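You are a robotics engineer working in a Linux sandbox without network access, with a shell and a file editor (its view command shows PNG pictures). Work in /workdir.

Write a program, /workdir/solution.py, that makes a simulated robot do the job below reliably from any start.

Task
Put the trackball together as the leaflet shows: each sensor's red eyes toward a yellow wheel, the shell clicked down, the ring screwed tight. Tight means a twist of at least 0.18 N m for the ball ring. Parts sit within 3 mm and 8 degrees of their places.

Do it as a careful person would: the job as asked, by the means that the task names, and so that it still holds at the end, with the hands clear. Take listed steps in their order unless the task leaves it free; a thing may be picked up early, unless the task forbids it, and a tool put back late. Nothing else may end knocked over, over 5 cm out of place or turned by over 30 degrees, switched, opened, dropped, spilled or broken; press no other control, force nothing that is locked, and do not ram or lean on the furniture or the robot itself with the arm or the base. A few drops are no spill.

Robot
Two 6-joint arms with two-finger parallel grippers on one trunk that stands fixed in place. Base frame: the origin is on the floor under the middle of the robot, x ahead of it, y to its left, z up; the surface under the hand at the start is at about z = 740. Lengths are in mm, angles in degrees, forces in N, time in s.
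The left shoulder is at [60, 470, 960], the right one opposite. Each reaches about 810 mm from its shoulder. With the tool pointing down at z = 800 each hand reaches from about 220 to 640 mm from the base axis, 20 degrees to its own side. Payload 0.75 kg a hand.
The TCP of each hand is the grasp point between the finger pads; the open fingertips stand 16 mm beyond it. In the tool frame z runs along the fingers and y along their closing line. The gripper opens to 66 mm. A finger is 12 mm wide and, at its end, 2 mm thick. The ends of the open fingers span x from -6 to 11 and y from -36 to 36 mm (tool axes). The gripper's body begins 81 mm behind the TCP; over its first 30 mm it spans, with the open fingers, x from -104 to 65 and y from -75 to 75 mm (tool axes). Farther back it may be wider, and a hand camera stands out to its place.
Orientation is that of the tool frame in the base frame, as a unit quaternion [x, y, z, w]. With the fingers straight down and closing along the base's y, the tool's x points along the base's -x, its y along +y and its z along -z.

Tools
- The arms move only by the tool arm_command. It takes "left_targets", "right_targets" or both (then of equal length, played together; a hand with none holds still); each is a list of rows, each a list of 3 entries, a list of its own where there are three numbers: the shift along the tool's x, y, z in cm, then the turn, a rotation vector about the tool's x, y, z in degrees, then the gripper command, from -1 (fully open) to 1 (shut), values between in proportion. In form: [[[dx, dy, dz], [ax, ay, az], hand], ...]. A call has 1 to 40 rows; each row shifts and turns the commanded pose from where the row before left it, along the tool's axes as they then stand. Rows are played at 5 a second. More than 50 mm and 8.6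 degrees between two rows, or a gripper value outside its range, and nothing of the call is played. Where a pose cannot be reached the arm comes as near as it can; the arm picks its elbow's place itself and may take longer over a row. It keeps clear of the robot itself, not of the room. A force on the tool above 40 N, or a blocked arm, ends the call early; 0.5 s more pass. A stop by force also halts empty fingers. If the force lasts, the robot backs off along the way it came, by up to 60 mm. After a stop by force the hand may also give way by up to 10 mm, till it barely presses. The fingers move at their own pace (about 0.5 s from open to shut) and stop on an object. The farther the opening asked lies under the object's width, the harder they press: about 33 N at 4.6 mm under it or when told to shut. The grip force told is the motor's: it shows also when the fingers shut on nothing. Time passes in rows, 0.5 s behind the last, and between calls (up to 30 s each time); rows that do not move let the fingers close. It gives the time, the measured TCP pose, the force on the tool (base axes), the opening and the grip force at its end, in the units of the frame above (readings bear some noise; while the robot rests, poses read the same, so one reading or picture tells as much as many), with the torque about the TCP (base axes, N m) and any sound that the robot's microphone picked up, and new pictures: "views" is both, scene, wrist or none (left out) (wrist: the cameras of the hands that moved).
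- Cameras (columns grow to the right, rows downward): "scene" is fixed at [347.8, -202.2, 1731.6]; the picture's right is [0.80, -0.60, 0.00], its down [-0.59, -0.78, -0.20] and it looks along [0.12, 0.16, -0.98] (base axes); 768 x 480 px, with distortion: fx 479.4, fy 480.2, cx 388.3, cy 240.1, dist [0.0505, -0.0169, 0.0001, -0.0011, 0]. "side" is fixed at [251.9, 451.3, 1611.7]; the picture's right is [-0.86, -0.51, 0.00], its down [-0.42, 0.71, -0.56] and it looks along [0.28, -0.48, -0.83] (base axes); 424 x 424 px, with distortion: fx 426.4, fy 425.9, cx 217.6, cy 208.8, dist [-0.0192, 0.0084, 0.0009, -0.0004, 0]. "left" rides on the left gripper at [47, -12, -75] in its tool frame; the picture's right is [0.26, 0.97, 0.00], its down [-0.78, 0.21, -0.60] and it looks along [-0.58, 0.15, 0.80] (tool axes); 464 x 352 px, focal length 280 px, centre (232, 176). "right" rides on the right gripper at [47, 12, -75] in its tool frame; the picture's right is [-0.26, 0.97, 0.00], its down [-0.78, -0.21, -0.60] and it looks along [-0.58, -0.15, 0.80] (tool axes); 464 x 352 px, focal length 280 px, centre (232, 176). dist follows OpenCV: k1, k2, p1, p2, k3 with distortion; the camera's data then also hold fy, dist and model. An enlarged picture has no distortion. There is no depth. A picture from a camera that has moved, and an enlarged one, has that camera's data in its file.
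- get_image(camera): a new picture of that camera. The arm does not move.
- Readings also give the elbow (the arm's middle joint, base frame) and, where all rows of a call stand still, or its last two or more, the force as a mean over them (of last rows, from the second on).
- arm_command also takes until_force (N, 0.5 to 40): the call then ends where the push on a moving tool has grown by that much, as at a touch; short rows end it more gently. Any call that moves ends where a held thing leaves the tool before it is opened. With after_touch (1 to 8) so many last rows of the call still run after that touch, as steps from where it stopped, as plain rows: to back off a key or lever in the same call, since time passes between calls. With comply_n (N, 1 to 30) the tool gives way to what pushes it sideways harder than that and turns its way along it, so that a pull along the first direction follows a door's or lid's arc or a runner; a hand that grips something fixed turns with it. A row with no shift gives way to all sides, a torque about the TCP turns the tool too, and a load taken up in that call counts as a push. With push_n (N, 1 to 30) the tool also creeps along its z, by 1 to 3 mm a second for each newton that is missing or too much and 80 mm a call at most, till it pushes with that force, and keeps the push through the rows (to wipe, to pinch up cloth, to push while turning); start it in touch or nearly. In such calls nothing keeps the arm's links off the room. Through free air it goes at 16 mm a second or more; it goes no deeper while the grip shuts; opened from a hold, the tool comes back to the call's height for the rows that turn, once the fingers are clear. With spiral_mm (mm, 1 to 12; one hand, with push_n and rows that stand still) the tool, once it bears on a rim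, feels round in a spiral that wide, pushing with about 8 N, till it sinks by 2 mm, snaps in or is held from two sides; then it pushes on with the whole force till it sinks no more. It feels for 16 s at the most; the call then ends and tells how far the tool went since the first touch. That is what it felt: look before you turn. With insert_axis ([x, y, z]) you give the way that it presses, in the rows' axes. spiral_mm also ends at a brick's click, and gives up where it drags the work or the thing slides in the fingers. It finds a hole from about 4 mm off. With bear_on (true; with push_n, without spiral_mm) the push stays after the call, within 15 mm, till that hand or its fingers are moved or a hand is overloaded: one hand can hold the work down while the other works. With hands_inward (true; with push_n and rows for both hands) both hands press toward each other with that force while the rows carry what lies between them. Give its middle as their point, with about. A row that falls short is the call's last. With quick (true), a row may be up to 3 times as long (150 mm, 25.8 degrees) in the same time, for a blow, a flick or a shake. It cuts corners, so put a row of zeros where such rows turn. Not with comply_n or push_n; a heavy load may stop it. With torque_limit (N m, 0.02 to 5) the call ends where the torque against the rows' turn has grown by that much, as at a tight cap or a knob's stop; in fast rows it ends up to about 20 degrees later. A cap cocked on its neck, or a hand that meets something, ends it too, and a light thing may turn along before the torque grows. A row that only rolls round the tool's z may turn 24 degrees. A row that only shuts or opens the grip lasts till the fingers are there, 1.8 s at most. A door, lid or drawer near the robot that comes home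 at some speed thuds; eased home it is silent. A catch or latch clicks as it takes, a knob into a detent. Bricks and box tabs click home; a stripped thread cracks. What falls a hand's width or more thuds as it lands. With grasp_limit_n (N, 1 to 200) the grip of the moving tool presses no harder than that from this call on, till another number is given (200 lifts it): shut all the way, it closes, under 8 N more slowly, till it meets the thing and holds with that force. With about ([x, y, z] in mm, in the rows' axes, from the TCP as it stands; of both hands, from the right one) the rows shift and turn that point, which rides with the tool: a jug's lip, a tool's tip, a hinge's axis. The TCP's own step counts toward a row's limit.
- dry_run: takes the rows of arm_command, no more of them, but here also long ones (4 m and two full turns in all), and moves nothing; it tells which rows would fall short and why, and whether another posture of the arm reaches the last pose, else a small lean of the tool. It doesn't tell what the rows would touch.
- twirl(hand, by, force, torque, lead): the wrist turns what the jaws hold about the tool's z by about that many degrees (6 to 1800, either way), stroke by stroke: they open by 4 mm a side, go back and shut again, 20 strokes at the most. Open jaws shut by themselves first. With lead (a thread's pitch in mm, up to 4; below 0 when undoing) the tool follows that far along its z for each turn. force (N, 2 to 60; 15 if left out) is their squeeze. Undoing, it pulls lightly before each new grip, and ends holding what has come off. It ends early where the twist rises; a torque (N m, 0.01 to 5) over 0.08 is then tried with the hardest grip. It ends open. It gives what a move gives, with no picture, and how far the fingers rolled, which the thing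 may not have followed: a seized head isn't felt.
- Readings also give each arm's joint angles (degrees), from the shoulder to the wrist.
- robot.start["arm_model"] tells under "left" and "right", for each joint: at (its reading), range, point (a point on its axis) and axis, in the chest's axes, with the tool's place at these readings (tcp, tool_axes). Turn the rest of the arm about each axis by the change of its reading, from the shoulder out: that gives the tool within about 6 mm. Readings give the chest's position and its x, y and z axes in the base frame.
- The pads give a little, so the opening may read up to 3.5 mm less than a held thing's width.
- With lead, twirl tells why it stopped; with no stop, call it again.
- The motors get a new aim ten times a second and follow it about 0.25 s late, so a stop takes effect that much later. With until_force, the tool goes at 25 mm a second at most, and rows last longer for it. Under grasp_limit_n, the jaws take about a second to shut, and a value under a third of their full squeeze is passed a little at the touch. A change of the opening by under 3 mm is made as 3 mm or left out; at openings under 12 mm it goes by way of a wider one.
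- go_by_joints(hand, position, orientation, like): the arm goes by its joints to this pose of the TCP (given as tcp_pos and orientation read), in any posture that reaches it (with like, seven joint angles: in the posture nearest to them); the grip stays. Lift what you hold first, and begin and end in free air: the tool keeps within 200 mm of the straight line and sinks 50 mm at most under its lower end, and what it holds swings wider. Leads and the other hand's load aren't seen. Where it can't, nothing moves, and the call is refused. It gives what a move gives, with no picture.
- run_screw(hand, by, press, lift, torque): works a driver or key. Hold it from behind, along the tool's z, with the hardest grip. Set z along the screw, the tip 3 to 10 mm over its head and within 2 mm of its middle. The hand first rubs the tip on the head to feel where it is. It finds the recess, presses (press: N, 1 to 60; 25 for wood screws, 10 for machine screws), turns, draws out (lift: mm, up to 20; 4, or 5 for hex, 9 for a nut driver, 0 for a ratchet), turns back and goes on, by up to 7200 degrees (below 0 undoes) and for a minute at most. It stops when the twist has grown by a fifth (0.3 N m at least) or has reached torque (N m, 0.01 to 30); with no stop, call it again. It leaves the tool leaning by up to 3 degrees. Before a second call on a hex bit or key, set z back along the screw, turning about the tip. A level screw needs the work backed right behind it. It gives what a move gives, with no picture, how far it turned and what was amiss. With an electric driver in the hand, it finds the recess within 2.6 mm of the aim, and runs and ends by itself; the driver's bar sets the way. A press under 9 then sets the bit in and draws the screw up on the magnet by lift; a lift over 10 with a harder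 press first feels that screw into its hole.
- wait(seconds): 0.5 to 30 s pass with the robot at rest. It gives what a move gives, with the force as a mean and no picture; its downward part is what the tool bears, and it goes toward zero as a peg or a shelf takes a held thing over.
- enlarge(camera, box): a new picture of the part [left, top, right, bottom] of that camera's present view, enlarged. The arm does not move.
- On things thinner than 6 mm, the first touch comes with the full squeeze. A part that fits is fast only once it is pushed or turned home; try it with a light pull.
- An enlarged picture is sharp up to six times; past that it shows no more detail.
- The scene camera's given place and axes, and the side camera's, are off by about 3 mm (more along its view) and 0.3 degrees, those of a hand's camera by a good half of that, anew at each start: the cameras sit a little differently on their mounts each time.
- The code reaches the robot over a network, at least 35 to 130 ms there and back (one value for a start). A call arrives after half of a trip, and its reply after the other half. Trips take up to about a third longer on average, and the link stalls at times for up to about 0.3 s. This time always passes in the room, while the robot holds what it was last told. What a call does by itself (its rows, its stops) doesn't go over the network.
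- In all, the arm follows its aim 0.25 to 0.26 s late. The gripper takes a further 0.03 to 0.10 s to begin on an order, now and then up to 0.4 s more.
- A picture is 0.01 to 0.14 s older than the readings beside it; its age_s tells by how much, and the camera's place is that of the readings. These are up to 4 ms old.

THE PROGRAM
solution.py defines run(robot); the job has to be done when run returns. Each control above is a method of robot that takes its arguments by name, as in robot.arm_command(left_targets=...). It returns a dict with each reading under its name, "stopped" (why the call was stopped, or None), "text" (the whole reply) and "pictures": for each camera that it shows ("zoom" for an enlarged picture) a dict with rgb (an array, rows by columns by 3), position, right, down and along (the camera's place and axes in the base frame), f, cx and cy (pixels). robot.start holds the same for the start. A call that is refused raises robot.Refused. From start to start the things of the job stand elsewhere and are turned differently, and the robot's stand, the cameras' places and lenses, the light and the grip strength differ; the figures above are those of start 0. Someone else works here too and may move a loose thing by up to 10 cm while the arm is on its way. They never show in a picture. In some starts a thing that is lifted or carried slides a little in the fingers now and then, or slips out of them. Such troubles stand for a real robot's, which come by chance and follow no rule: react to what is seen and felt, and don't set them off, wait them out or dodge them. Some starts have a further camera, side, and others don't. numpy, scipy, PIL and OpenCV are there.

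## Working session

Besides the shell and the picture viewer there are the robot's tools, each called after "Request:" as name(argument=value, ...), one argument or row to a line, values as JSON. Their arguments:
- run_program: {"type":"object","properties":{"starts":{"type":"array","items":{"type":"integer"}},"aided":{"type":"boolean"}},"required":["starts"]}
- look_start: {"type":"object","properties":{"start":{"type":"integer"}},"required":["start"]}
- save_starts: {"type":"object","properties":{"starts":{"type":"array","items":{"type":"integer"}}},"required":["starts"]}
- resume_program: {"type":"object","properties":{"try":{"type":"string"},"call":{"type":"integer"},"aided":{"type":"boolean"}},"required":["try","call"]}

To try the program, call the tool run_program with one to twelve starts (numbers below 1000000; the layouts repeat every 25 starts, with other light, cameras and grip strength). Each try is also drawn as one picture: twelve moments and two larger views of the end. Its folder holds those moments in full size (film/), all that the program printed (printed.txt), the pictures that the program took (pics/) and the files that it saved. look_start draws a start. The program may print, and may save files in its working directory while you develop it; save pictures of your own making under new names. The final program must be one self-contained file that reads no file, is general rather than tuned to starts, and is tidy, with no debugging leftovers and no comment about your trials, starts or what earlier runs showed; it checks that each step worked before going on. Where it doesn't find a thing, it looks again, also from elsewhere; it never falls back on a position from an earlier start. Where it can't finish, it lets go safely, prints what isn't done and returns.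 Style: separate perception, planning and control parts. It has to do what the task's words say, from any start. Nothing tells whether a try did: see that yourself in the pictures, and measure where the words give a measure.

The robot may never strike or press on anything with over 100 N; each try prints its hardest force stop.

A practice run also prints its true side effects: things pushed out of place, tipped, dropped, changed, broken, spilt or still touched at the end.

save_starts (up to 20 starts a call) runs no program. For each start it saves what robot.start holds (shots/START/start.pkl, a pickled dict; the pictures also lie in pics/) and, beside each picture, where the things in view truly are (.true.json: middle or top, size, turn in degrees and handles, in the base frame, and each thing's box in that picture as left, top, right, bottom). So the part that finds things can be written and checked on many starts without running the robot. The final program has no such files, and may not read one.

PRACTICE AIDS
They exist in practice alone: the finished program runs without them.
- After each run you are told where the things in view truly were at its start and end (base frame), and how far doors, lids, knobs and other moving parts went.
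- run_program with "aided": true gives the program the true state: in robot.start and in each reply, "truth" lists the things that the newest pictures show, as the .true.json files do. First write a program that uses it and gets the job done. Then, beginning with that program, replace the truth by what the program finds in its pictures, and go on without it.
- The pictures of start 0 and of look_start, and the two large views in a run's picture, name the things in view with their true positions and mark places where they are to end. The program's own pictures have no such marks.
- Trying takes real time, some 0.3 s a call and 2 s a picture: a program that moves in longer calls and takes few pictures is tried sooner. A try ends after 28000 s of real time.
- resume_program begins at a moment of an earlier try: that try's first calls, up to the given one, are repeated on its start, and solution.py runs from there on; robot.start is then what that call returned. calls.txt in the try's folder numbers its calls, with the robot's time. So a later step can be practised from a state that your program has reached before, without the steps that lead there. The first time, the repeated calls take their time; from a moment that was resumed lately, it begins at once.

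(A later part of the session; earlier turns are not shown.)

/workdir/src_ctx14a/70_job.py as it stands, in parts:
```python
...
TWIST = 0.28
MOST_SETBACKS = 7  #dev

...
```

View /workdir/runs/055_start311/film.png

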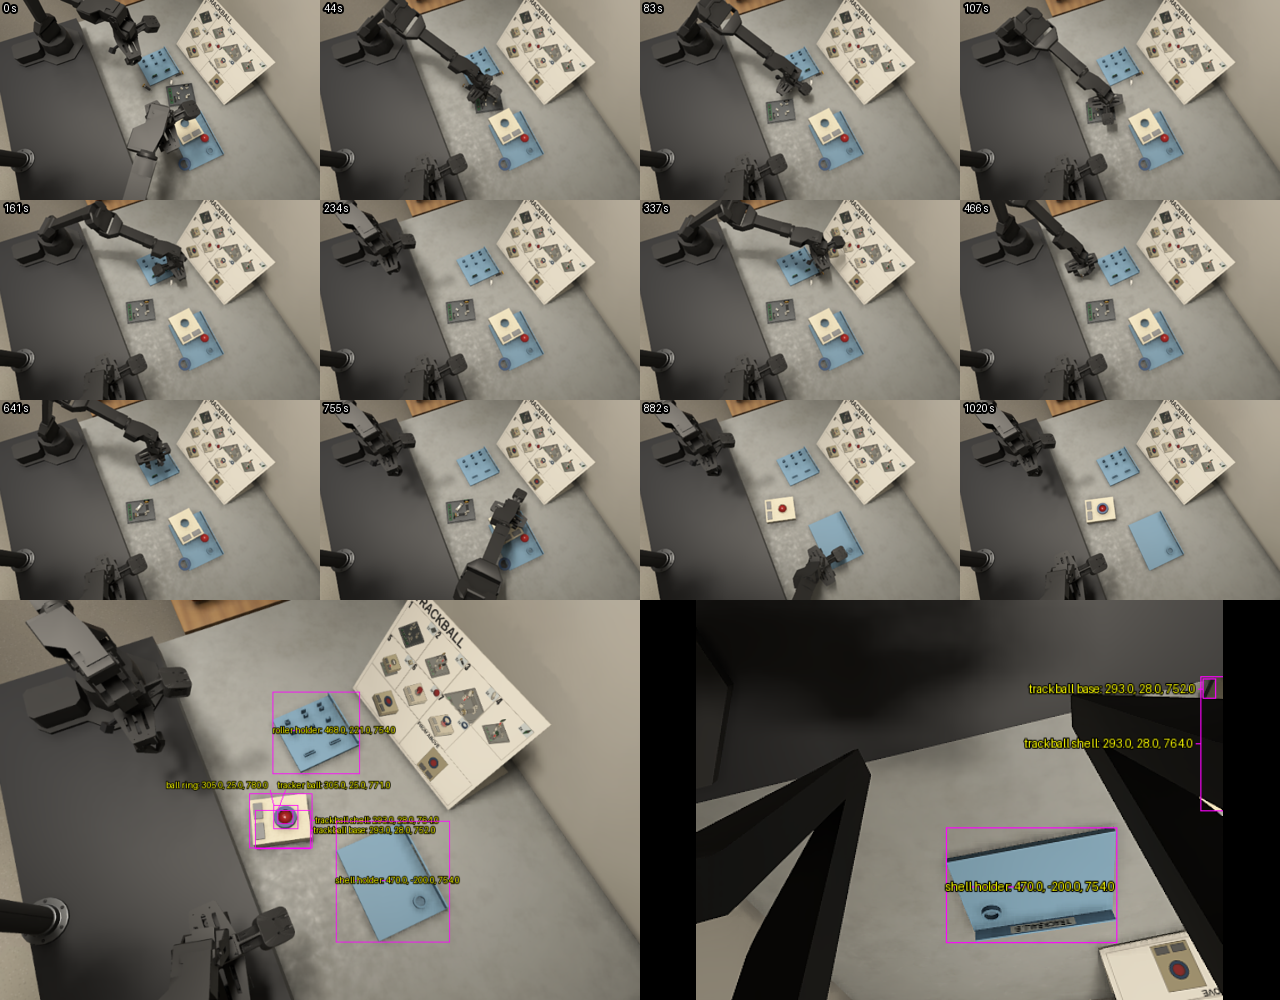

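```bash
cd /workdir && cat > endcheck.py <<'E'
"""Reads 'start N: base x y z yaw; enc ..; ...' lines and prints each part's miss from its seat."""
import sys, numpy as np
SE={'e':[(-13.1,34.55,0),(21.93,-0.48,90)],'i':[(-15.6,-2.98,-45)],'s':[(-45.72,34.55,0),(21.93,-33.1,90)]}
def R(a): a=np.radians(a); return np.array([[np.cos(a),-np.sin(a)],[np.sin(a),np.cos(a)]])
for l in sys.stdin:
    if not l.strip(): continue
    n,rest=l.split(':'); th=[(t.split()[0],np.array(t.split()[1:],float)) for t in rest.split(';')]
    b=dict(th)['b']; out=[]; worst=[0,0]
    for k,v in th:
        if k=='b': continue
        p=R(-b[3])@(v[:2]-b[:2]); yaw=v[3]-b[3]
        opts={'e':[(x+(-2.9)*np.cos(np.radians(a))*0,y,a) for x,y,a in SE['e']],'i':SE['i'],'s':SE['s'],'h':[(0,0,0)],'k':[(0,12.5,None)],'r':[(0,12.5,None)]}[k]
        x,y,a=min(opts,key=lambda o:np.hypot(*(p-o[:2])))
        per=180 if k=='i' else 360
        da=0 if a is None else (yaw-a+per/2)%per-per/2
        d=R(-(a or 0))@(p-(x,y)); z={'e':760,'i':760,'s':760,'h':764,'k':771,'r':780}[k]
        out.append('%s(%+.1f %+.1f %+.0f|%+.0f)'%(k,*d,v[2]-z,da))
    print(n,*out)
E
python endcheck.py <<'E'
300: b 305 45 752 169; e 283 50 760 -101; s 290 79 760 -101; e 312 8 760 169; s 341 3 760 169; i 321 46 760 -56; k 303 33 771 0; h 305 45 764 169; r 303 33 780 0
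301: b 289 35 752 -96; e 325 45 760 -96; s 328 74 760 -96; e 287 13 760 -6; s 256 16 760 -6; i 287 51 760 39; k 301 34 771 0; h 289 35 764 -96; r 301 34 780 0
302: b 289 25 752 -82; e 291 3 760 8; s 262 -2 760 8; e 321 42 760 -82; s 317 72 760 -82; i 283 40 760 53; k 301 27 771 0; h 289 25 764 -82; r 301 27 780 0
303: b 285 22 752 -94; e 283 -1 760 -4; s 253 2 760 -4; e 321 32 760 -94; s 323 62 760 -94; i 283 38 760 -139; k 297 21 771 0; h 285 22 764 -94; r 297 21 780 0
304: b 275 31 752 -103; e 270 9 760 -13; s 241 16 760 -13; e 312 36 760 -103; s 319 65 760 -103; i 276 47 760 32; k 288 28 771 0; h 275 31 764 -103; r 288 28 780 0
305: b 299 7 752 13; e 321 12 760 103; s 328 -17 760 103; e 279 38 760 13; s 250 31 760 13; i 285 0 760 -32; k 297 20 771 0; h 299 7 764 13; r 297 20 780 0
306: b 306 31 752 111; e 298 52 760 -159; s 289 -22 760 111; e 278 6 760 111; s 326 62 760 -159; i 314 17 760 66; k 294 26 771 0; h 306 31 764 111; r 294 26 780 0
307: b 277 28 752 -102; e 271 6 760 -12; s 242 13 760 -12; e 314 33 760 -102; s 320 62 760 -102; i 277 44 760 33; k 289 25 771 0; h 277 28 764 -103; r 289 25 780 0
308: b 304 28 752 83; e 268 19 760 83; s 338 46 760 173; e 308 50 760 173; s 265 -10 760 83; i 306 12 760 -142; k 292 29 771 0; h 304 28 764 83; r 292 29 780 0
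309: b 304 26 752 -101; e 341 31 760 -101; s 347 61 760 -101; e 300 4 760 -11; s 270 10 760 -11; i 304 42 760 -146; k 317 23 771 0; h 304 26 764 -102; r 317 23 780 0
310: b 292 18 752 -21; e 313 10 760 69; s 302 -18 760 69; e 292 55 760 -21; s 264 66 760 -21; i 276 21 760 114; k 296 30 771 0; h 292 18 764 -21; r 296 30 780 0
311: b 293 28 752 -106; e 286 7 760 -16; s 338 60 760 -106; e 330 31 760 -106; s 258 16 760 -16; i 294 44 760 29; k 305 25 771 0; h 293 28 764 -106; r 305 25 780 0
E
for f in runs/*_start{11,111,136,211,186,36,7,107,132,207,232,257,10,110,135,210}/printed.txt; do [ -f $f ] && echo "$f: $(grep -c 'grip on the enc' $f) enc, $(grep -c 'grip on the idl' $f) idl, $(tail -1 $f)"; done
```

```text
300 e(-0.2 -0.6 +0|+0) s(+2.6 +0.7 +0|+0) e(-0.8 +0.4 +0|+0) s(+2.4 -0.2 +0|+0) i(+0.8 -0.7 +0|+0) k(-0.3 -0.3 +0|+0) h(+0.0 +0.0 +0|+0) r(-0.3 -0.3 +0|+0)
301 e(-0.6 +0.2 +0|+0) s(+2.9 +0.2 +0|+0) e(+0.8 -0.2 +0|+0) s(+2.3 -0.4 +0|+0) i(+0.4 -0.6 +0|+0) k(-0.3 -0.5 +0|+0) h(+0.0 +0.0 +0|+0) r(-0.3 -0.5 +0|+0)
302 e(-0.6 -0.1 +0|+0) s(+2.6 -1.0 +0|+0) e(+0.7 -0.5 +0|+0) s(+3.1 -0.3 +0|+0) i(+0.6 -0.7 +0|+0) k(-0.3 -0.3 +0|+0) h(+0.0 +0.0 +0|+0) r(-0.3 -0.3 +0|+0)
303 e(+0.1 -1.2 +0|+0) s(+2.6 -0.3 +0|+0) e(+0.6 +0.7 +0|+0) s(+3.2 +0.6 +0|+0) i(-0.1 -0.2 +0|+0) k(+0.2 -0.5 +0|+0) h(+0.0 +0.0 +0|+0) r(+0.2 -0.5 +0|+0)
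304 e(+0.6 -0.6 +0|+0) s(+3.3 -0.3 +0|+0) e(-0.1 +0.4 +0|+0) s(+2.7 +0.7 +0|+0) i(-0.4 +0.1 +0|+0) k(-0.0 +0.8 +0|+0) h(+0.0 +0.0 +0|+0) r(-0.0 +0.8 +0|+0)
305 e(+0.4 -0.6 +0|+0) s(+3.2 -0.9 +0|+0) e(+0.6 +0.2 +0|+0) s(+3.4 -0.1 +0|+0) i(+0.8 -0.2 +0|+0) k(+1.0 +0.6 +0|+0) h(+0.0 +0.0 +0|+0) r(+1.0 +0.6 +0|+0)
306 e(+0.4 -0.5 +0|+0) s(+2.3 +0.3 +0|+0) e(-0.2 +0.5 +0|+0) s(+3.3 +0.2 +0|+0) i(-0.6 +0.1 +0|+0) k(-0.4 +0.5 +0|+0) h(+0.0 +0.0 +0|+0) r(-0.4 +0.5 +0|+0)
307 e(-0.8 -0.8 +0|+0) s(+2.0 -0.0 +0|+0) e(+0.5 +0.6 +0|+0) s(+3.5 +0.4 +0|+0) i(+0.2 -0.3 +0|+0) k(+0.4 -0.1 +0|+0) h(+0.0 +0.0 +0|-1) r(+0.4 -0.1 +0|+0)
308 e(-0.2 +0.1 +0|+0) s(+1.5 -0.1 +0|+0) e(-0.8 -0.4 +0|+0) s(+3.3 -0.5 +0|+0) i(+0.6 -0.7 +0|+0) k(-0.5 -0.5 +0|+0) h(+0.0 +0.0 +0|+0) r(-0.5 -0.5 +0|+0)
309 e(+1.1 +0.8 +0|+0) s(+3.2 +1.0 +0|+0) e(+0.8 -0.4 +0|+0) s(+2.8 -0.3 +0|+0) i(-0.0 -0.1 +0|+0) k(+0.5 +0.8 +0|+0) h(+0.0 +0.0 +0|-1) r(+0.5 +0.8 +0|+0)
310 e(+0.5 -0.5 +0|+0) s(+3.1 -0.3 +0|+0) e(-0.2 -0.0 +0|+0) s(+2.4 +0.2 +0|+0) i(-0.3 -0.3 +0|+0) k(-0.6 +0.1 +0|+0) h(+0.0 +0.0 +0|+0) r(-0.6 +0.1 +0|+0)
311 e(-0.5 -0.2 +0|+0) s(+2.6 -0.1 +0|+0) e(+0.0 +0.2 +0|+0) s(+2.8 +0.7 +0|+0) i(+0.3 -0.4 +0|+0) k(-0.4 -0.1 +0|+0) h(+0.0 +0.0 +0|+0) r(-0.4 -0.1 +0|+0)
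runs/031_start11/printed.txt: 0 enc, 0 idl, 6
runs/041_start111/printed.txt: 7 enc, 0 idl, The trackball is assembled.
runs/047_start136/printed.txt: 0 enc, 0 idl, The trackball is assembled.
runs/051_start211/printed.txt: 0 enc, 0 idl, The trackball is assembled.
runs/031_start7/printed.txt: 0 enc, 0 idl, 7
runs/049_start7/printed.txt: 0 enc, 0 idl, The trackball is assembled.
runs/041_start107/printed.txt: 1 enc, 0 idl, The trackball is assembled.
runs/045_start107/printed.txt: 0 enc, 0 idl, 
runs/047_start132/printed.txt: 1 enc, 0 idl, The trackball is assembled.
runs/051_start207/printed.txt: 0 enc, 0 idl, The trackball is assembled.
runs/054_start232/printed.txt: 1 enc, 0 idl, The trackball is assembled.
runs/054_start257/printed.txt: 1 enc, 0 idl, The trackball is assembled.
runs/031_start10/printed.txt: 0 enc, 0 idl, 7
runs/039_start110/printed.txt: 0 enc, 0 idl, The trackball is assembled.
runs/047_start135/printed.txt: 1 enc, 0 idl, The trackball is assembled.
runs/051_start210/printed.txt: 0 enc, 0 idl, The trackball is assembled.
```

```bash
cd /workdir && sed -i 's/^MOST_SETBACKS = 7  #dev/MOST_SETBACKS = 12  #dev/' src/70_job.py && python build.py && tail -3 solution.py
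```

```text
2343 lines dev
    finally:
        job.leave()
        job.report()
```

Request:
run_program(
  starts=[311,307,310,308],
)

```text
start 311: the program ran to its end; ended at 943 s after 581 calls; force stops 0; side effects: none; picture: runs/056_start311/film.png
truly, at the start (base frame, mm): trackball base middle [508.0, 26.0, 752.0], turned -106.0 degrees; encoder roller middle [548.0, 133.0, 748.0], turned 179.0 degrees; sensor board middle [502.0, 171.0, 762.0], turned -87.0 degrees; encoder roller middle [368.0, 129.0, 748.0], turned -58.0 degrees; sensor board middle [428.0, 167.0, 762.0], turned -87.0 degrees; idler roller middle [494.0, 107.0, 746.0], turned 59.0 degrees; tracker ball middle [507.0, -214.0, 769.0], turned -37.0 degrees; trackball shell middle [455.0, -131.0, 766.0], turned 4.0 degrees; ball ring middle [378.0, -276.0, 753.0], turned -33.0 degrees; shell holder middle [470.0, -200.0, 754.0], turned -90.0 degrees; roller holder middle [467.0, 221.0, 754.0], turned -87.0 degrees
truly, at the end (base frame, mm): trackball base middle [294.0, 31.0, 752.0], turned -107.0 degrees; encoder roller middle [287.0, 10.0, 760.0], turned -17.0 degrees; sensor board middle [340.0, 62.0, 760.0], turned -107.0 degrees; encoder roller middle [331.0, 33.0, 760.0], turned -107.0 degrees; sensor board middle [259.0, 18.0, 760.0], turned -17.0 degrees; idler roller middle [296.0, 47.0, 760.0], turned 28.0 degrees; tracker ball middle [306.0, 27.0, 771.0], turned 13.0 degrees; trackball shell middle [294.0, 31.0, 764.0], turned -107.0 degrees; ball ring middle [306.0, 27.0, 780.0], turned 171.0 degrees; roller holder middle [465.0, 221.0, 754.0], turned -87.0 degrees; shell holder middle [470.0, -200.0, 754.0], turned -90.0 degrees
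Setback: the grip on the encoder roller failed.
Setback: the grip on the encoder roller failed.
Setback: the grip on the encoder roller failed.
The trackball is assembled.

start 307: the program ran to its end; ended at 978 s after 584 calls; force stops 0; side effects: none; picture: runs/056_start307/film.png
truly, at the start (base frame, mm): trackball base middle [551.0, -22.0, 752.0], turned -98.0 degrees; encoder roller middle [582.0, 232.0, 758.0], turned 88.0 degrees; sensor board middle [552.0, 118.0, 762.0], turned -90.0 degrees; encoder roller middle [518.0, 208.0, 763.0], turned -90.0 degrees; sensor board middle [478.0, 118.0, 762.0], turned -90.0 degrees; idler roller middle [440.0, 75.0, 751.0], turned 65.0 degrees; tracker ball middle [567.0, -313.0, 773.0], turned -77.0 degrees; trackball shell middle [478.0, -202.0, 766.0], turned 152.0 degrees; ball ring middle [445.0, -354.0, 753.0], turned -5.0 degrees; roller holder middle [520.0, 170.0, 754.0], turned -90.0 degrees; shell holder middle [516.0, -251.0, 754.0], turned -77.0 degrees
truly, at the end (base frame, mm): trackball base middle [272.0, 29.0, 752.0], turned -101.0 degrees; encoder roller middle [267.0, 7.0, 760.0], turned -11.0 degrees; sensor board middle [237.0, 13.0, 760.0], turned -11.0 degrees; encoder roller middle [308.0, 36.0, 760.0], turned -101.0 degrees; sensor board middle [314.0, 65.0, 760.0], turned -101.0 degrees; idler roller middle [272.0, 45.0, 760.0], turned 34.0 degrees; tracker ball middle [284.0, 27.0, 771.0], turned -88.0 degrees; trackball shell middle [272.0, 29.0, 764.0], turned -102.0 degrees; ball ring middle [284.0, 27.0, 780.0], turned -178.0 degrees
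Setback: the grip on the encoder roller failed.
Setback: the grip on the encoder roller failed.
The trackball is assembled.

start 310: the program ran to its end; ended at 898 s after 532 calls; force stops 0; side effects: none; picture: runs/056_start310/film.png
truly, at the start (base frame, mm): trackball base middle [578.0, 31.0, 752.0], turned -35.0 degrees; encoder roller middle [564.0, 258.0, 758.0], turned 23.0 degrees; sensor board middle [552.0, 167.0, 762.0], turned -90.0 degrees; encoder roller middle [535.0, 338.0, 748.0], turned -164.0 degrees; sensor board middle [478.0, 167.0, 762.0], turned -90.0 degrees; idler roller middle [492.0, 207.0, 756.0], turned -161.0 degrees; tracker ball middle [568.0, -304.0, 772.0], turned 141.0 degrees; trackball shell middle [514.0, -171.0, 766.0], turned -96.0 degrees; ball ring middle [446.0, -317.0, 755.0], turned -155.0 degrees; roller holder middle [520.0, 220.0, 754.0], turned -90.0 degrees; shell holder middle [516.0, -217.0, 754.0], turned -96.0 degrees
truly, at the end (base frame, mm): trackball base middle [288.0, 20.0, 752.0], turned -29.0 degrees; encoder roller middle [307.0, 9.0, 760.0], turned 61.0 degrees; sensor board middle [292.0, -17.0, 760.0], turned 61.0 degrees; encoder roller middle [293.0, 57.0, 760.0], turned -29.0 degrees; sensor board middle [267.0, 71.0, 760.0], turned -29.0 degrees; idler roller middle [272.0, 25.0, 760.0], turned 106.0 degrees; tracker ball middle [294.0, 31.0, 771.0], turned 149.0 degrees; trackball shell middle [288.0, 20.0, 764.0], turned -29.0 degrees; ball ring middle [294.0, 31.0, 780.0], turned 29.0 degrees
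Setback: the grip on the base failed.
The trackball is assembled.

start 308: the program ran to its end; ended at 705 s after 455 calls; force stops 0; side effects: none; picture: runs/056_start308/film.png
truly, at the start (base frame, mm): trackball base middle [495.0, -27.0, 752.0], turned 87.0 degrees; encoder roller middle [535.0, 211.0, 763.0], turned -81.0 degrees; sensor board middle [536.0, 120.0, 762.0], turned -81.0 degrees; encoder roller middle [489.0, 204.0, 763.0], turned -81.0 degrees; sensor board middle [463.0, 109.0, 762.0], turned -81.0 degrees; idler roller middle [516.0, 71.0, 749.0], turned -118.0 degrees; tracker ball middle [582.0, -317.0, 773.0], turned -124.0 degrees; trackball shell middle [444.0, -191.0, 765.0], turned 47.0 degrees; ball ring middle [435.0, -367.0, 751.0], turned -40.0 degrees; shell holder middle [520.0, -250.0, 754.0], turned -90.0 degrees; roller holder middle [497.0, 167.0, 754.0], turned -81.0 degrees
truly, at the end (base frame, mm): trackball base middle [317.0, 28.0, 752.0], turned 80.0 degrees; encoder roller middle [322.0, 50.0, 760.0], turned 170.0 degrees; sensor board middle [351.0, 45.0, 760.0], turned 170.0 degrees; encoder roller middle [281.0, 22.0, 760.0], turned 80.0 degrees; sensor board middle [276.0, -8.0, 760.0], turned 80.0 degrees; idler roller middle [318.0, 12.0, 760.0], turned -145.0 degrees; tracker ball middle [305.0, 31.0, 771.0], turned -130.0 degrees; trackball shell middle [317.0, 28.0, 764.0], turned 80.0 degrees; ball ring middle [305.0, 31.0, 780.0], turned 146.0 degrees; roller holder middle [497.0, 166.0, 754.0], turned -81.0 degrees
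The trackball is assembled.
```

```bash
cd /workdir && for s in 311 307; do echo == $s; grep -n -B14 "Setback: the grip" runs/056_start$s/log.txt | grep -v " try " | cut -c1-190; done
```

```text
== 311
67- 122   see#12 encoder roller r4 s0.87 l0.91 /1 n381 (0.51 -0.25 -0.65 | -0.1 -0.6 0.1)
68- 139   see#13 roller holder r16 s0.74 l1.00 /1 n319 (-4.85 -3.24 -3.38 | -0.6 1.1 -0.1)
69- 139   see#14 encoder roller r18 s0.89 l0.95 /5 n399 (-1.83 1.28 3.75 | -0.7 4.5 -4.2)
70- 139 pick encoder roller left [551.2 128.1 752.4 | -4.5 -0.2 yaw 178.5] cost 48 w 12.0 24 prog 1 tilt 4
71- 159   see#15 encoder roller r6 s0.81 l0.95 /1 n362 (1.30 0.80 -0.59 | 0.3 1.0 -0.3)
76- 167    settled 4 (0.42 0.08 -0.40 | 0.0 0.1 0.2)
77- 169       sink (1.25 0.17 -9.57 | -0.1 0.2 0.2) lag 1.2 [ 0.6 -1.1  1.5]
78- 171       sink (0.41 -0.00 -6.83 | 0.0 0.2 0.2) lag 2.4 [-1.4  1.7  5.3]
79- 172       sink (0.60 0.09 -6.71 | 0.0 0.2 0.2) lag 6.3 [-5.3  3.6  9.3]
80- 172    width 24.8
81: 172 Setback: the grip on the encoder roller failed.
--
84- 199    base [295.8 29.2 740.0 | 0.0 -0.0 yaw -107.2] [ 1.06 -0.11 -0.33 -1.78 -0.93  1.65]
85- 213   see#17 roller holder r16 s0.80 l1.00 /3 n359 (-1.60 -1.74 2.12 | -0.5 2.9 0.5)
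86- 213   see#18 encoder roller r18 s0.85 l0.84 /5 n385 (-3.05 3.48 0.52 | 3.5 8.1 3.3)
87- 213 pick encoder roller left [552.1 126.7 749.9 | -8.0 0.2 yaw 178.6] cost 62 w 12.0 24 prog 1 tilt 22
88- 217   see#19 encoder roller r6 s0.78 l0.94 /1 n355 (-0.25 -0.97 0.95 | 0.2 -0.3 0.5)
92- 222    settled 3 (0.27 -0.44 -0.60 | 0.1 0.1 -0.1)
93- 224       sink (3.45 0.40 -8.82 | -0.0 0.2 -0.2) lag 0.8 [ 1.5 -1.4  2.8]
94- 225       sink (1.73 0.54 -4.59 | -0.0 0.2 -0.2) lag 0.2 [ 4.5 -4.6  4.8]
95- 227       sink (1.80 0.65 -4.48 | -0.0 0.2 -0.2) lag 4.2 [-1.8 -0.9  7.2]
96- 228       sink (1.98 0.83 -4.28 | -0.0 0.4 -0.2) lag 8.0 [-1.1 -2.9 10.1]
97- 228    width 24.8
98: 228 Setback: the grip on the encoder roller failed.
--
101- 255    base [295.3 30.3 740.1 | 0.0 0.0 yaw -107.2] [ 0.99 -0.39  0.12 -1.65 -1.11  1.64]
102- 265   see#21 roller holder r16 s0.73 l0.98 /1 n313 (-4.44 -2.07 -2.87 | -0.4 0.9 0.4)
103- 265   see#22 encoder roller r18 s0.91 l0.94 /5 n411 (-1.27 2.15 4.51 | -1.6 4.3 -3.6)
104- 265 pick encoder roller left [550.8 127.1 753.1 | -4.2 -0.1 yaw 178.8] cost 47 w 12.0 24 prog 1 tilt 4
105- 276   see#23 encoder roller r6 s0.84 l0.67 /2 n380 (-1.59 0.69 -0.53 | -0.1 3.7 -0.4)
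110- 285    settled 4 (0.30 -0.14 0.87 | 0.1 -0.1 0.1)
111- 286       sink (-1.60 -0.20 -9.58 | 0.2 -0.2 -0.1) lag 2.6 [-2.8  2.4  2.3]
112- 288       sink (-1.53 -0.42 -7.47 | 0.2 -0.2 -0.0) lag 4.5 [-0.2 -0.9  4.5]
113- 290       sink (-1.75 -0.47 -7.36 | 0.3 -0.3 -0.1) lag 8.4 [-3.4  1.8  9.9]
114- 290    width 24.7
115: 290 Setback: the grip on the encoder roller failed.
== 307
93- 206 pick encoder roller left [585.2 236.7 758.0 | -5.9 -0.1 yaw 88.5] cost 86 w 12.0 17 prog 1 tilt 18
94- 211   see#18 encoder roller r6 s0.81 l0.82 /2 n365 (-0.38 -0.35 -0.03 | -0.1 0.9 0.1)
102- 224    settled 7 (0.31 -0.39 1.87 | 0.3 0.0 0.2)
103- 226       sink (3.79 0.11 -7.95 | 0.4 0.1 0.2) lag 2.4 [-6.9  1.7  2.1]
104- 228       sink (2.83 -0.93 -5.73 | 0.1 0.2 0.2) lag 4.0 [-9.9  3.1  4.9]
105- 229       sink (2.49 -1.26 -4.80 | 0.2 0.1 0.3) lag 7.0 [-6.3  1.8  7.3]
106- 229    width 16.2
107: 229 Setback: the grip on the encoder roller failed.
--
110- 252    base [273.9 33.1 740.0 | -0.0 -0.1 yaw -101.2] [ 0.82 -0.87  1.2  -1.84 -1.81  1.07]
111- 263   see#20 roller holder r16 s0.79 l0.99 /3 n350 (8.38 0.59 -1.48 | -0.3 -1.3 -0.2)
112- 263   see#21 encoder roller r18 s0.96 l0.65 /5 n359 (-1.70 -0.55 5.26 | 4.5 7.0 -3.1)
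113- 263 pick encoder roller left [584.9 236.4 760.6 | -7.1 -0.2 yaw 88.0] cost 71 w 12.0 24 prog 1 tilt 7
114- 269   see#22 encoder roller r6 s0.94 l0.50 /2 n425 (-0.58 0.35 -0.10 | 0.8 -0.7 0.3)
120- 278    settled 5 (-0.65 -0.50 -1.65 | -0.3 -0.2 0.1)
121- 280       sink (-2.11 -0.39 -13.56 | -0.4 -0.3 0.1) lag 4.0 [-9.   3.9  8.7]
122- 282       sink (-2.23 0.11 -13.43 | -0.4 -0.4 0.1) lag 7.9 [-0.9  0.4 14.2]
123- 282    width 24.5
124: 282 Setback: the grip on the encoder roller failed.
```

```bash
cd /workdir && ls runs/056_start311 | head -30; ls runs/056_start311/pics | head -90 | tr '\n' ' '; ls runs/056_start311/film; sed -n 1,135p runs/056_start311/log.txt | grep "survey\|pick\|see#2[4-9]" | cut -c1-420; cat vs.py | head -40
```

```text
calls.txt
film
film.png
log.txt
pics
printed.txt
see_001.pkl
see_002.pkl
see_003.pkl
see_004.pkl
see_005.pkl
see_006.pkl
see_007.pkl
see_008.pkl
see_009.pkl
see_010.pkl
see_011.pkl
see_012.pkl
see_013.pkl
see_014.pkl
see_015.pkl
see_016.pkl
see_017.pkl
see_018.pkl
see_019.pkl
see_020.pkl
see_021.pkl
see_022.pkl
see_023.pkl
see_024.pkl
000_left.json 000_left.png 000_right.json 000_right.png 000_scene.json 000_scene.png 000_side.json 000_side.png 002_left.json 002_left.png 004_left.json 004_left.png 008_right.json 008_right.png 010_right.json 010_right.png 012_zoom.json 012_zoom.png 013_zoom.json 013_zoom.png 014_zoom.json 014_zoom.png 015_zoom.json 015_zoom.png 016_zoom.json 016_zoom.png 017_zoom.json 017_zoom.png 021_zoom.json 021_zoom.png 024_zoom.json 024_zoom.png 055_zoom.json 055_zoom.png 060_zoom.json 060_zoom.png 061_zoom.json 061_zoom.png 064_zoom.json 064_zoom.png 074_zoom.json 074_zoom.png 080_zoom.json 080_zoom.png 082_zoom.json 082_zoom.png 083_zoom.json 083_zoom.png 099_zoom.json 099_zoom.png 100_zoom.json 100_zoom.png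 106_zoom.json 106_zoom.png 107_zoom.json 107_zoom.png 115_zoom.json 115_zoom.png 130_zoom.json 130_zoom.png 131_zoom.json 131_zoom.png 132_zoom.json 132_zoom.png 133_zoom.json 133_zoom.png 134_zoom.json 134_zoom.png 135_zoom.json 135_zoom.png 139_zoom.json 139_zoom.png 145_zoom.json 145_zoom.png 146_zoom.json 146_zoom.png 148_zoom.json 148_zoom.png 163_zoom.json 163_zoom.png 164_zoom.json 164_zoom.png 165_zoom.json 165_zoom.png 166_zoom.json 166_zoom.png 167_zoom.json 167_zoom.png 168_zoom.json 168_zoom.png 00_0s.png
01_43s.png
02_76s.png
03_101s.png
04_152s.png
05_223s.png
06_317s.png
07_439s.png
08_604s.png
09_707s.png
10_827s.png
11_943s.png
   9 survey scene shell(456 -133 748;4)3.9 base(509 24 741;-106)2.2 leaflet(650 98 740;-82)2.1 roller h(469 218 739;-87)1.8 shell ho(471 -202 739;-90)2.9 ball(508 -217 769;-7)2.5 ring(378 -278 740;-8)2.0 ring(507 -274 749;-3)0.4 encoder (370 126 749;-60)1.7 encoder (549 129 749;-177)1.6 sensor(502 172 762;100)1.7 sensor(432 170 762;90)1.7 idler ro(495 104 747;60)2.8 idler ro(206 496 750;145)0.5 idler ro(187 -233 746;
  22 pick base left [510.5 25.3 740.1 | 0.1 -0.0 yaw -106.5] cost 25 w 7.65 20.65 prog 1.0 tilt 18
  76 pick encoder roller left [370.1 126.8 748.4 | -4.7 -0.0 yaw -58.6] cost 12 w 12.0 20 prog 1 tilt 5
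 139 pick encoder roller left [551.2 128.1 752.4 | -4.5 -0.2 yaw 178.5] cost 48 w 12.0 24 prog 1 tilt 4
 187 survey scene shell(456 -133 748;4)3.9 base(296 29 740;-107)2.0 leaflet(650 98 740;-82)2.1 roller h(469 218 739;-87)1.8 shell ho(471 -202 739;-90)2.9 ball(508 -217 769;-5)2.5 ring(378 -278 740;4)1.9 ring(507 -274 748;-17)0.4 encoder (549 130 749;175)1.7 sensor(507 174 762;90)1.7 sensor(430 170 762;90)1.7 idler ro(495 104 747;58)2.7 idler ro(206 491 751;162)0.4
 213 pick encoder roller left [552.1 126.7 749.9 | -8.0 0.2 yaw 178.6] cost 62 w 12.0 24 prog 1 tilt 22
 243 survey scene shell(456 -133 748;4)4.0 base(296 29 740;-107)2.0 leaflet(650 92 740;-82)2.1 roller h(469 218 739;-87)1.9 shell ho(471 -202 739;-90)2.9 ball(508 -217 769;-1)2.5 ring(378 -278 741;-11)1.9 ring(507 -274 748;2)0.4 encoder (549 129 749;-177)1.7 sensor(507 173 762;90)1.7 sensor(433 169 762;90)1.7 idler ro(495 104 747;58)2.8 idler ro(203 486 751;161)0.5
 265 pick encoder roller left [550.8 127.1 753.1 | -4.2 -0.1 yaw 178.8] cost 47 w 12.0 24 prog 1 tilt 4
 299 survey scene shell(456 -133 748;4)3.9 base(296 29 740;-107)2.0 leaflet(650 98 740;-82)2.1 roller h(469 218 739;-87)1.8 shell ho(471 -202 739;-90)2.9 ball(508 -217 769;-0)2.5 ring(378 -278 740;4)1.9 ring(507 -274 749;-11)0.4 encoder (549 130 749;175)1.7 sensor(507 173 762;90)1.7 sensor(433 169 762;90)1.7 idler ro(495 104 747;58)2.8 idler ro(202 480 744;162)0.7
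 311   see#24 base r30 s0.81 l0.99 /3 n366 (2.78 0.46 3.66 | 0.2 -0.6 0.1)
 319   see#25 roller holder r16 s0.93 l1.00 /3 n402 (-3.21 3.41 -2.43 | 1.3 -0.1 0.5)
 319   see#26 encoder roller r18 s0.88 l0.50 /5 n365 (0.24 2.77 0.59 | 1.2 6.5 2.5)
 319 pick encoder roller left [548.9 127.6 750.0 | -6.5 0.1 yaw 177.6] cost 109 w 52.0 65.0 prog 0 tilt 6
 332   see#27 encoder roller r6 s0.77 l0.63 /1 n350 (1.89 3.18 1.05 | 0.2 0.2 0.5)
from lab import *
BY={v[0]:k for k,v in KINDS.items()}
def load_see(run,n):
    d=glob.glob('/workdir/runs/%s*'%run)[0] if not os.path.isdir(run) else run
    pic,fr,name,guesses,rest,fit,radius,swing=pickle.load(open('%s/see_%03d.pkl'%(d,n),'rb'))[:8]
    others=[(BY[nm] if nm in BY else fingers(op),f) for nm,f,op in rest]
    return View(pic,fr),BY[name],guesses,others,fit,radius,swing
if __name__=='__main__':
    run=sys.argv[1]; ims=[]
    for n in map(int,sys.argv[2:]):
        v,sh,g,o,fit,r,sw=load_see(run,n)
        im=draw(v,[(sh,fit)],o,k=1.2,gain=1.3)
        cv2.putText(im,'%d'%n,(5,22),0,0.8,(0,255,255),2); ims.append(im)
    cols=min(3,len(ims)); 
    while len(ims)%cols: ims.append(np.zeros_like(ims[0]))
    cv2.imwrite('v/see.jpg',np.vstack([np.hstack(ims[i:i+cols]) for i in range(0,len(ims),cols)]))
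```

```bash
cd /workdir && export OMP_NUM_THREADS=1 && python vs.py 056_start311 13 14 15 18 19 23; python -c "
import cv2
a=cv2.imread('runs/056_start311/film/05_223s.png');print(a.shape)"
```

```text
(400, 640, 3)
```

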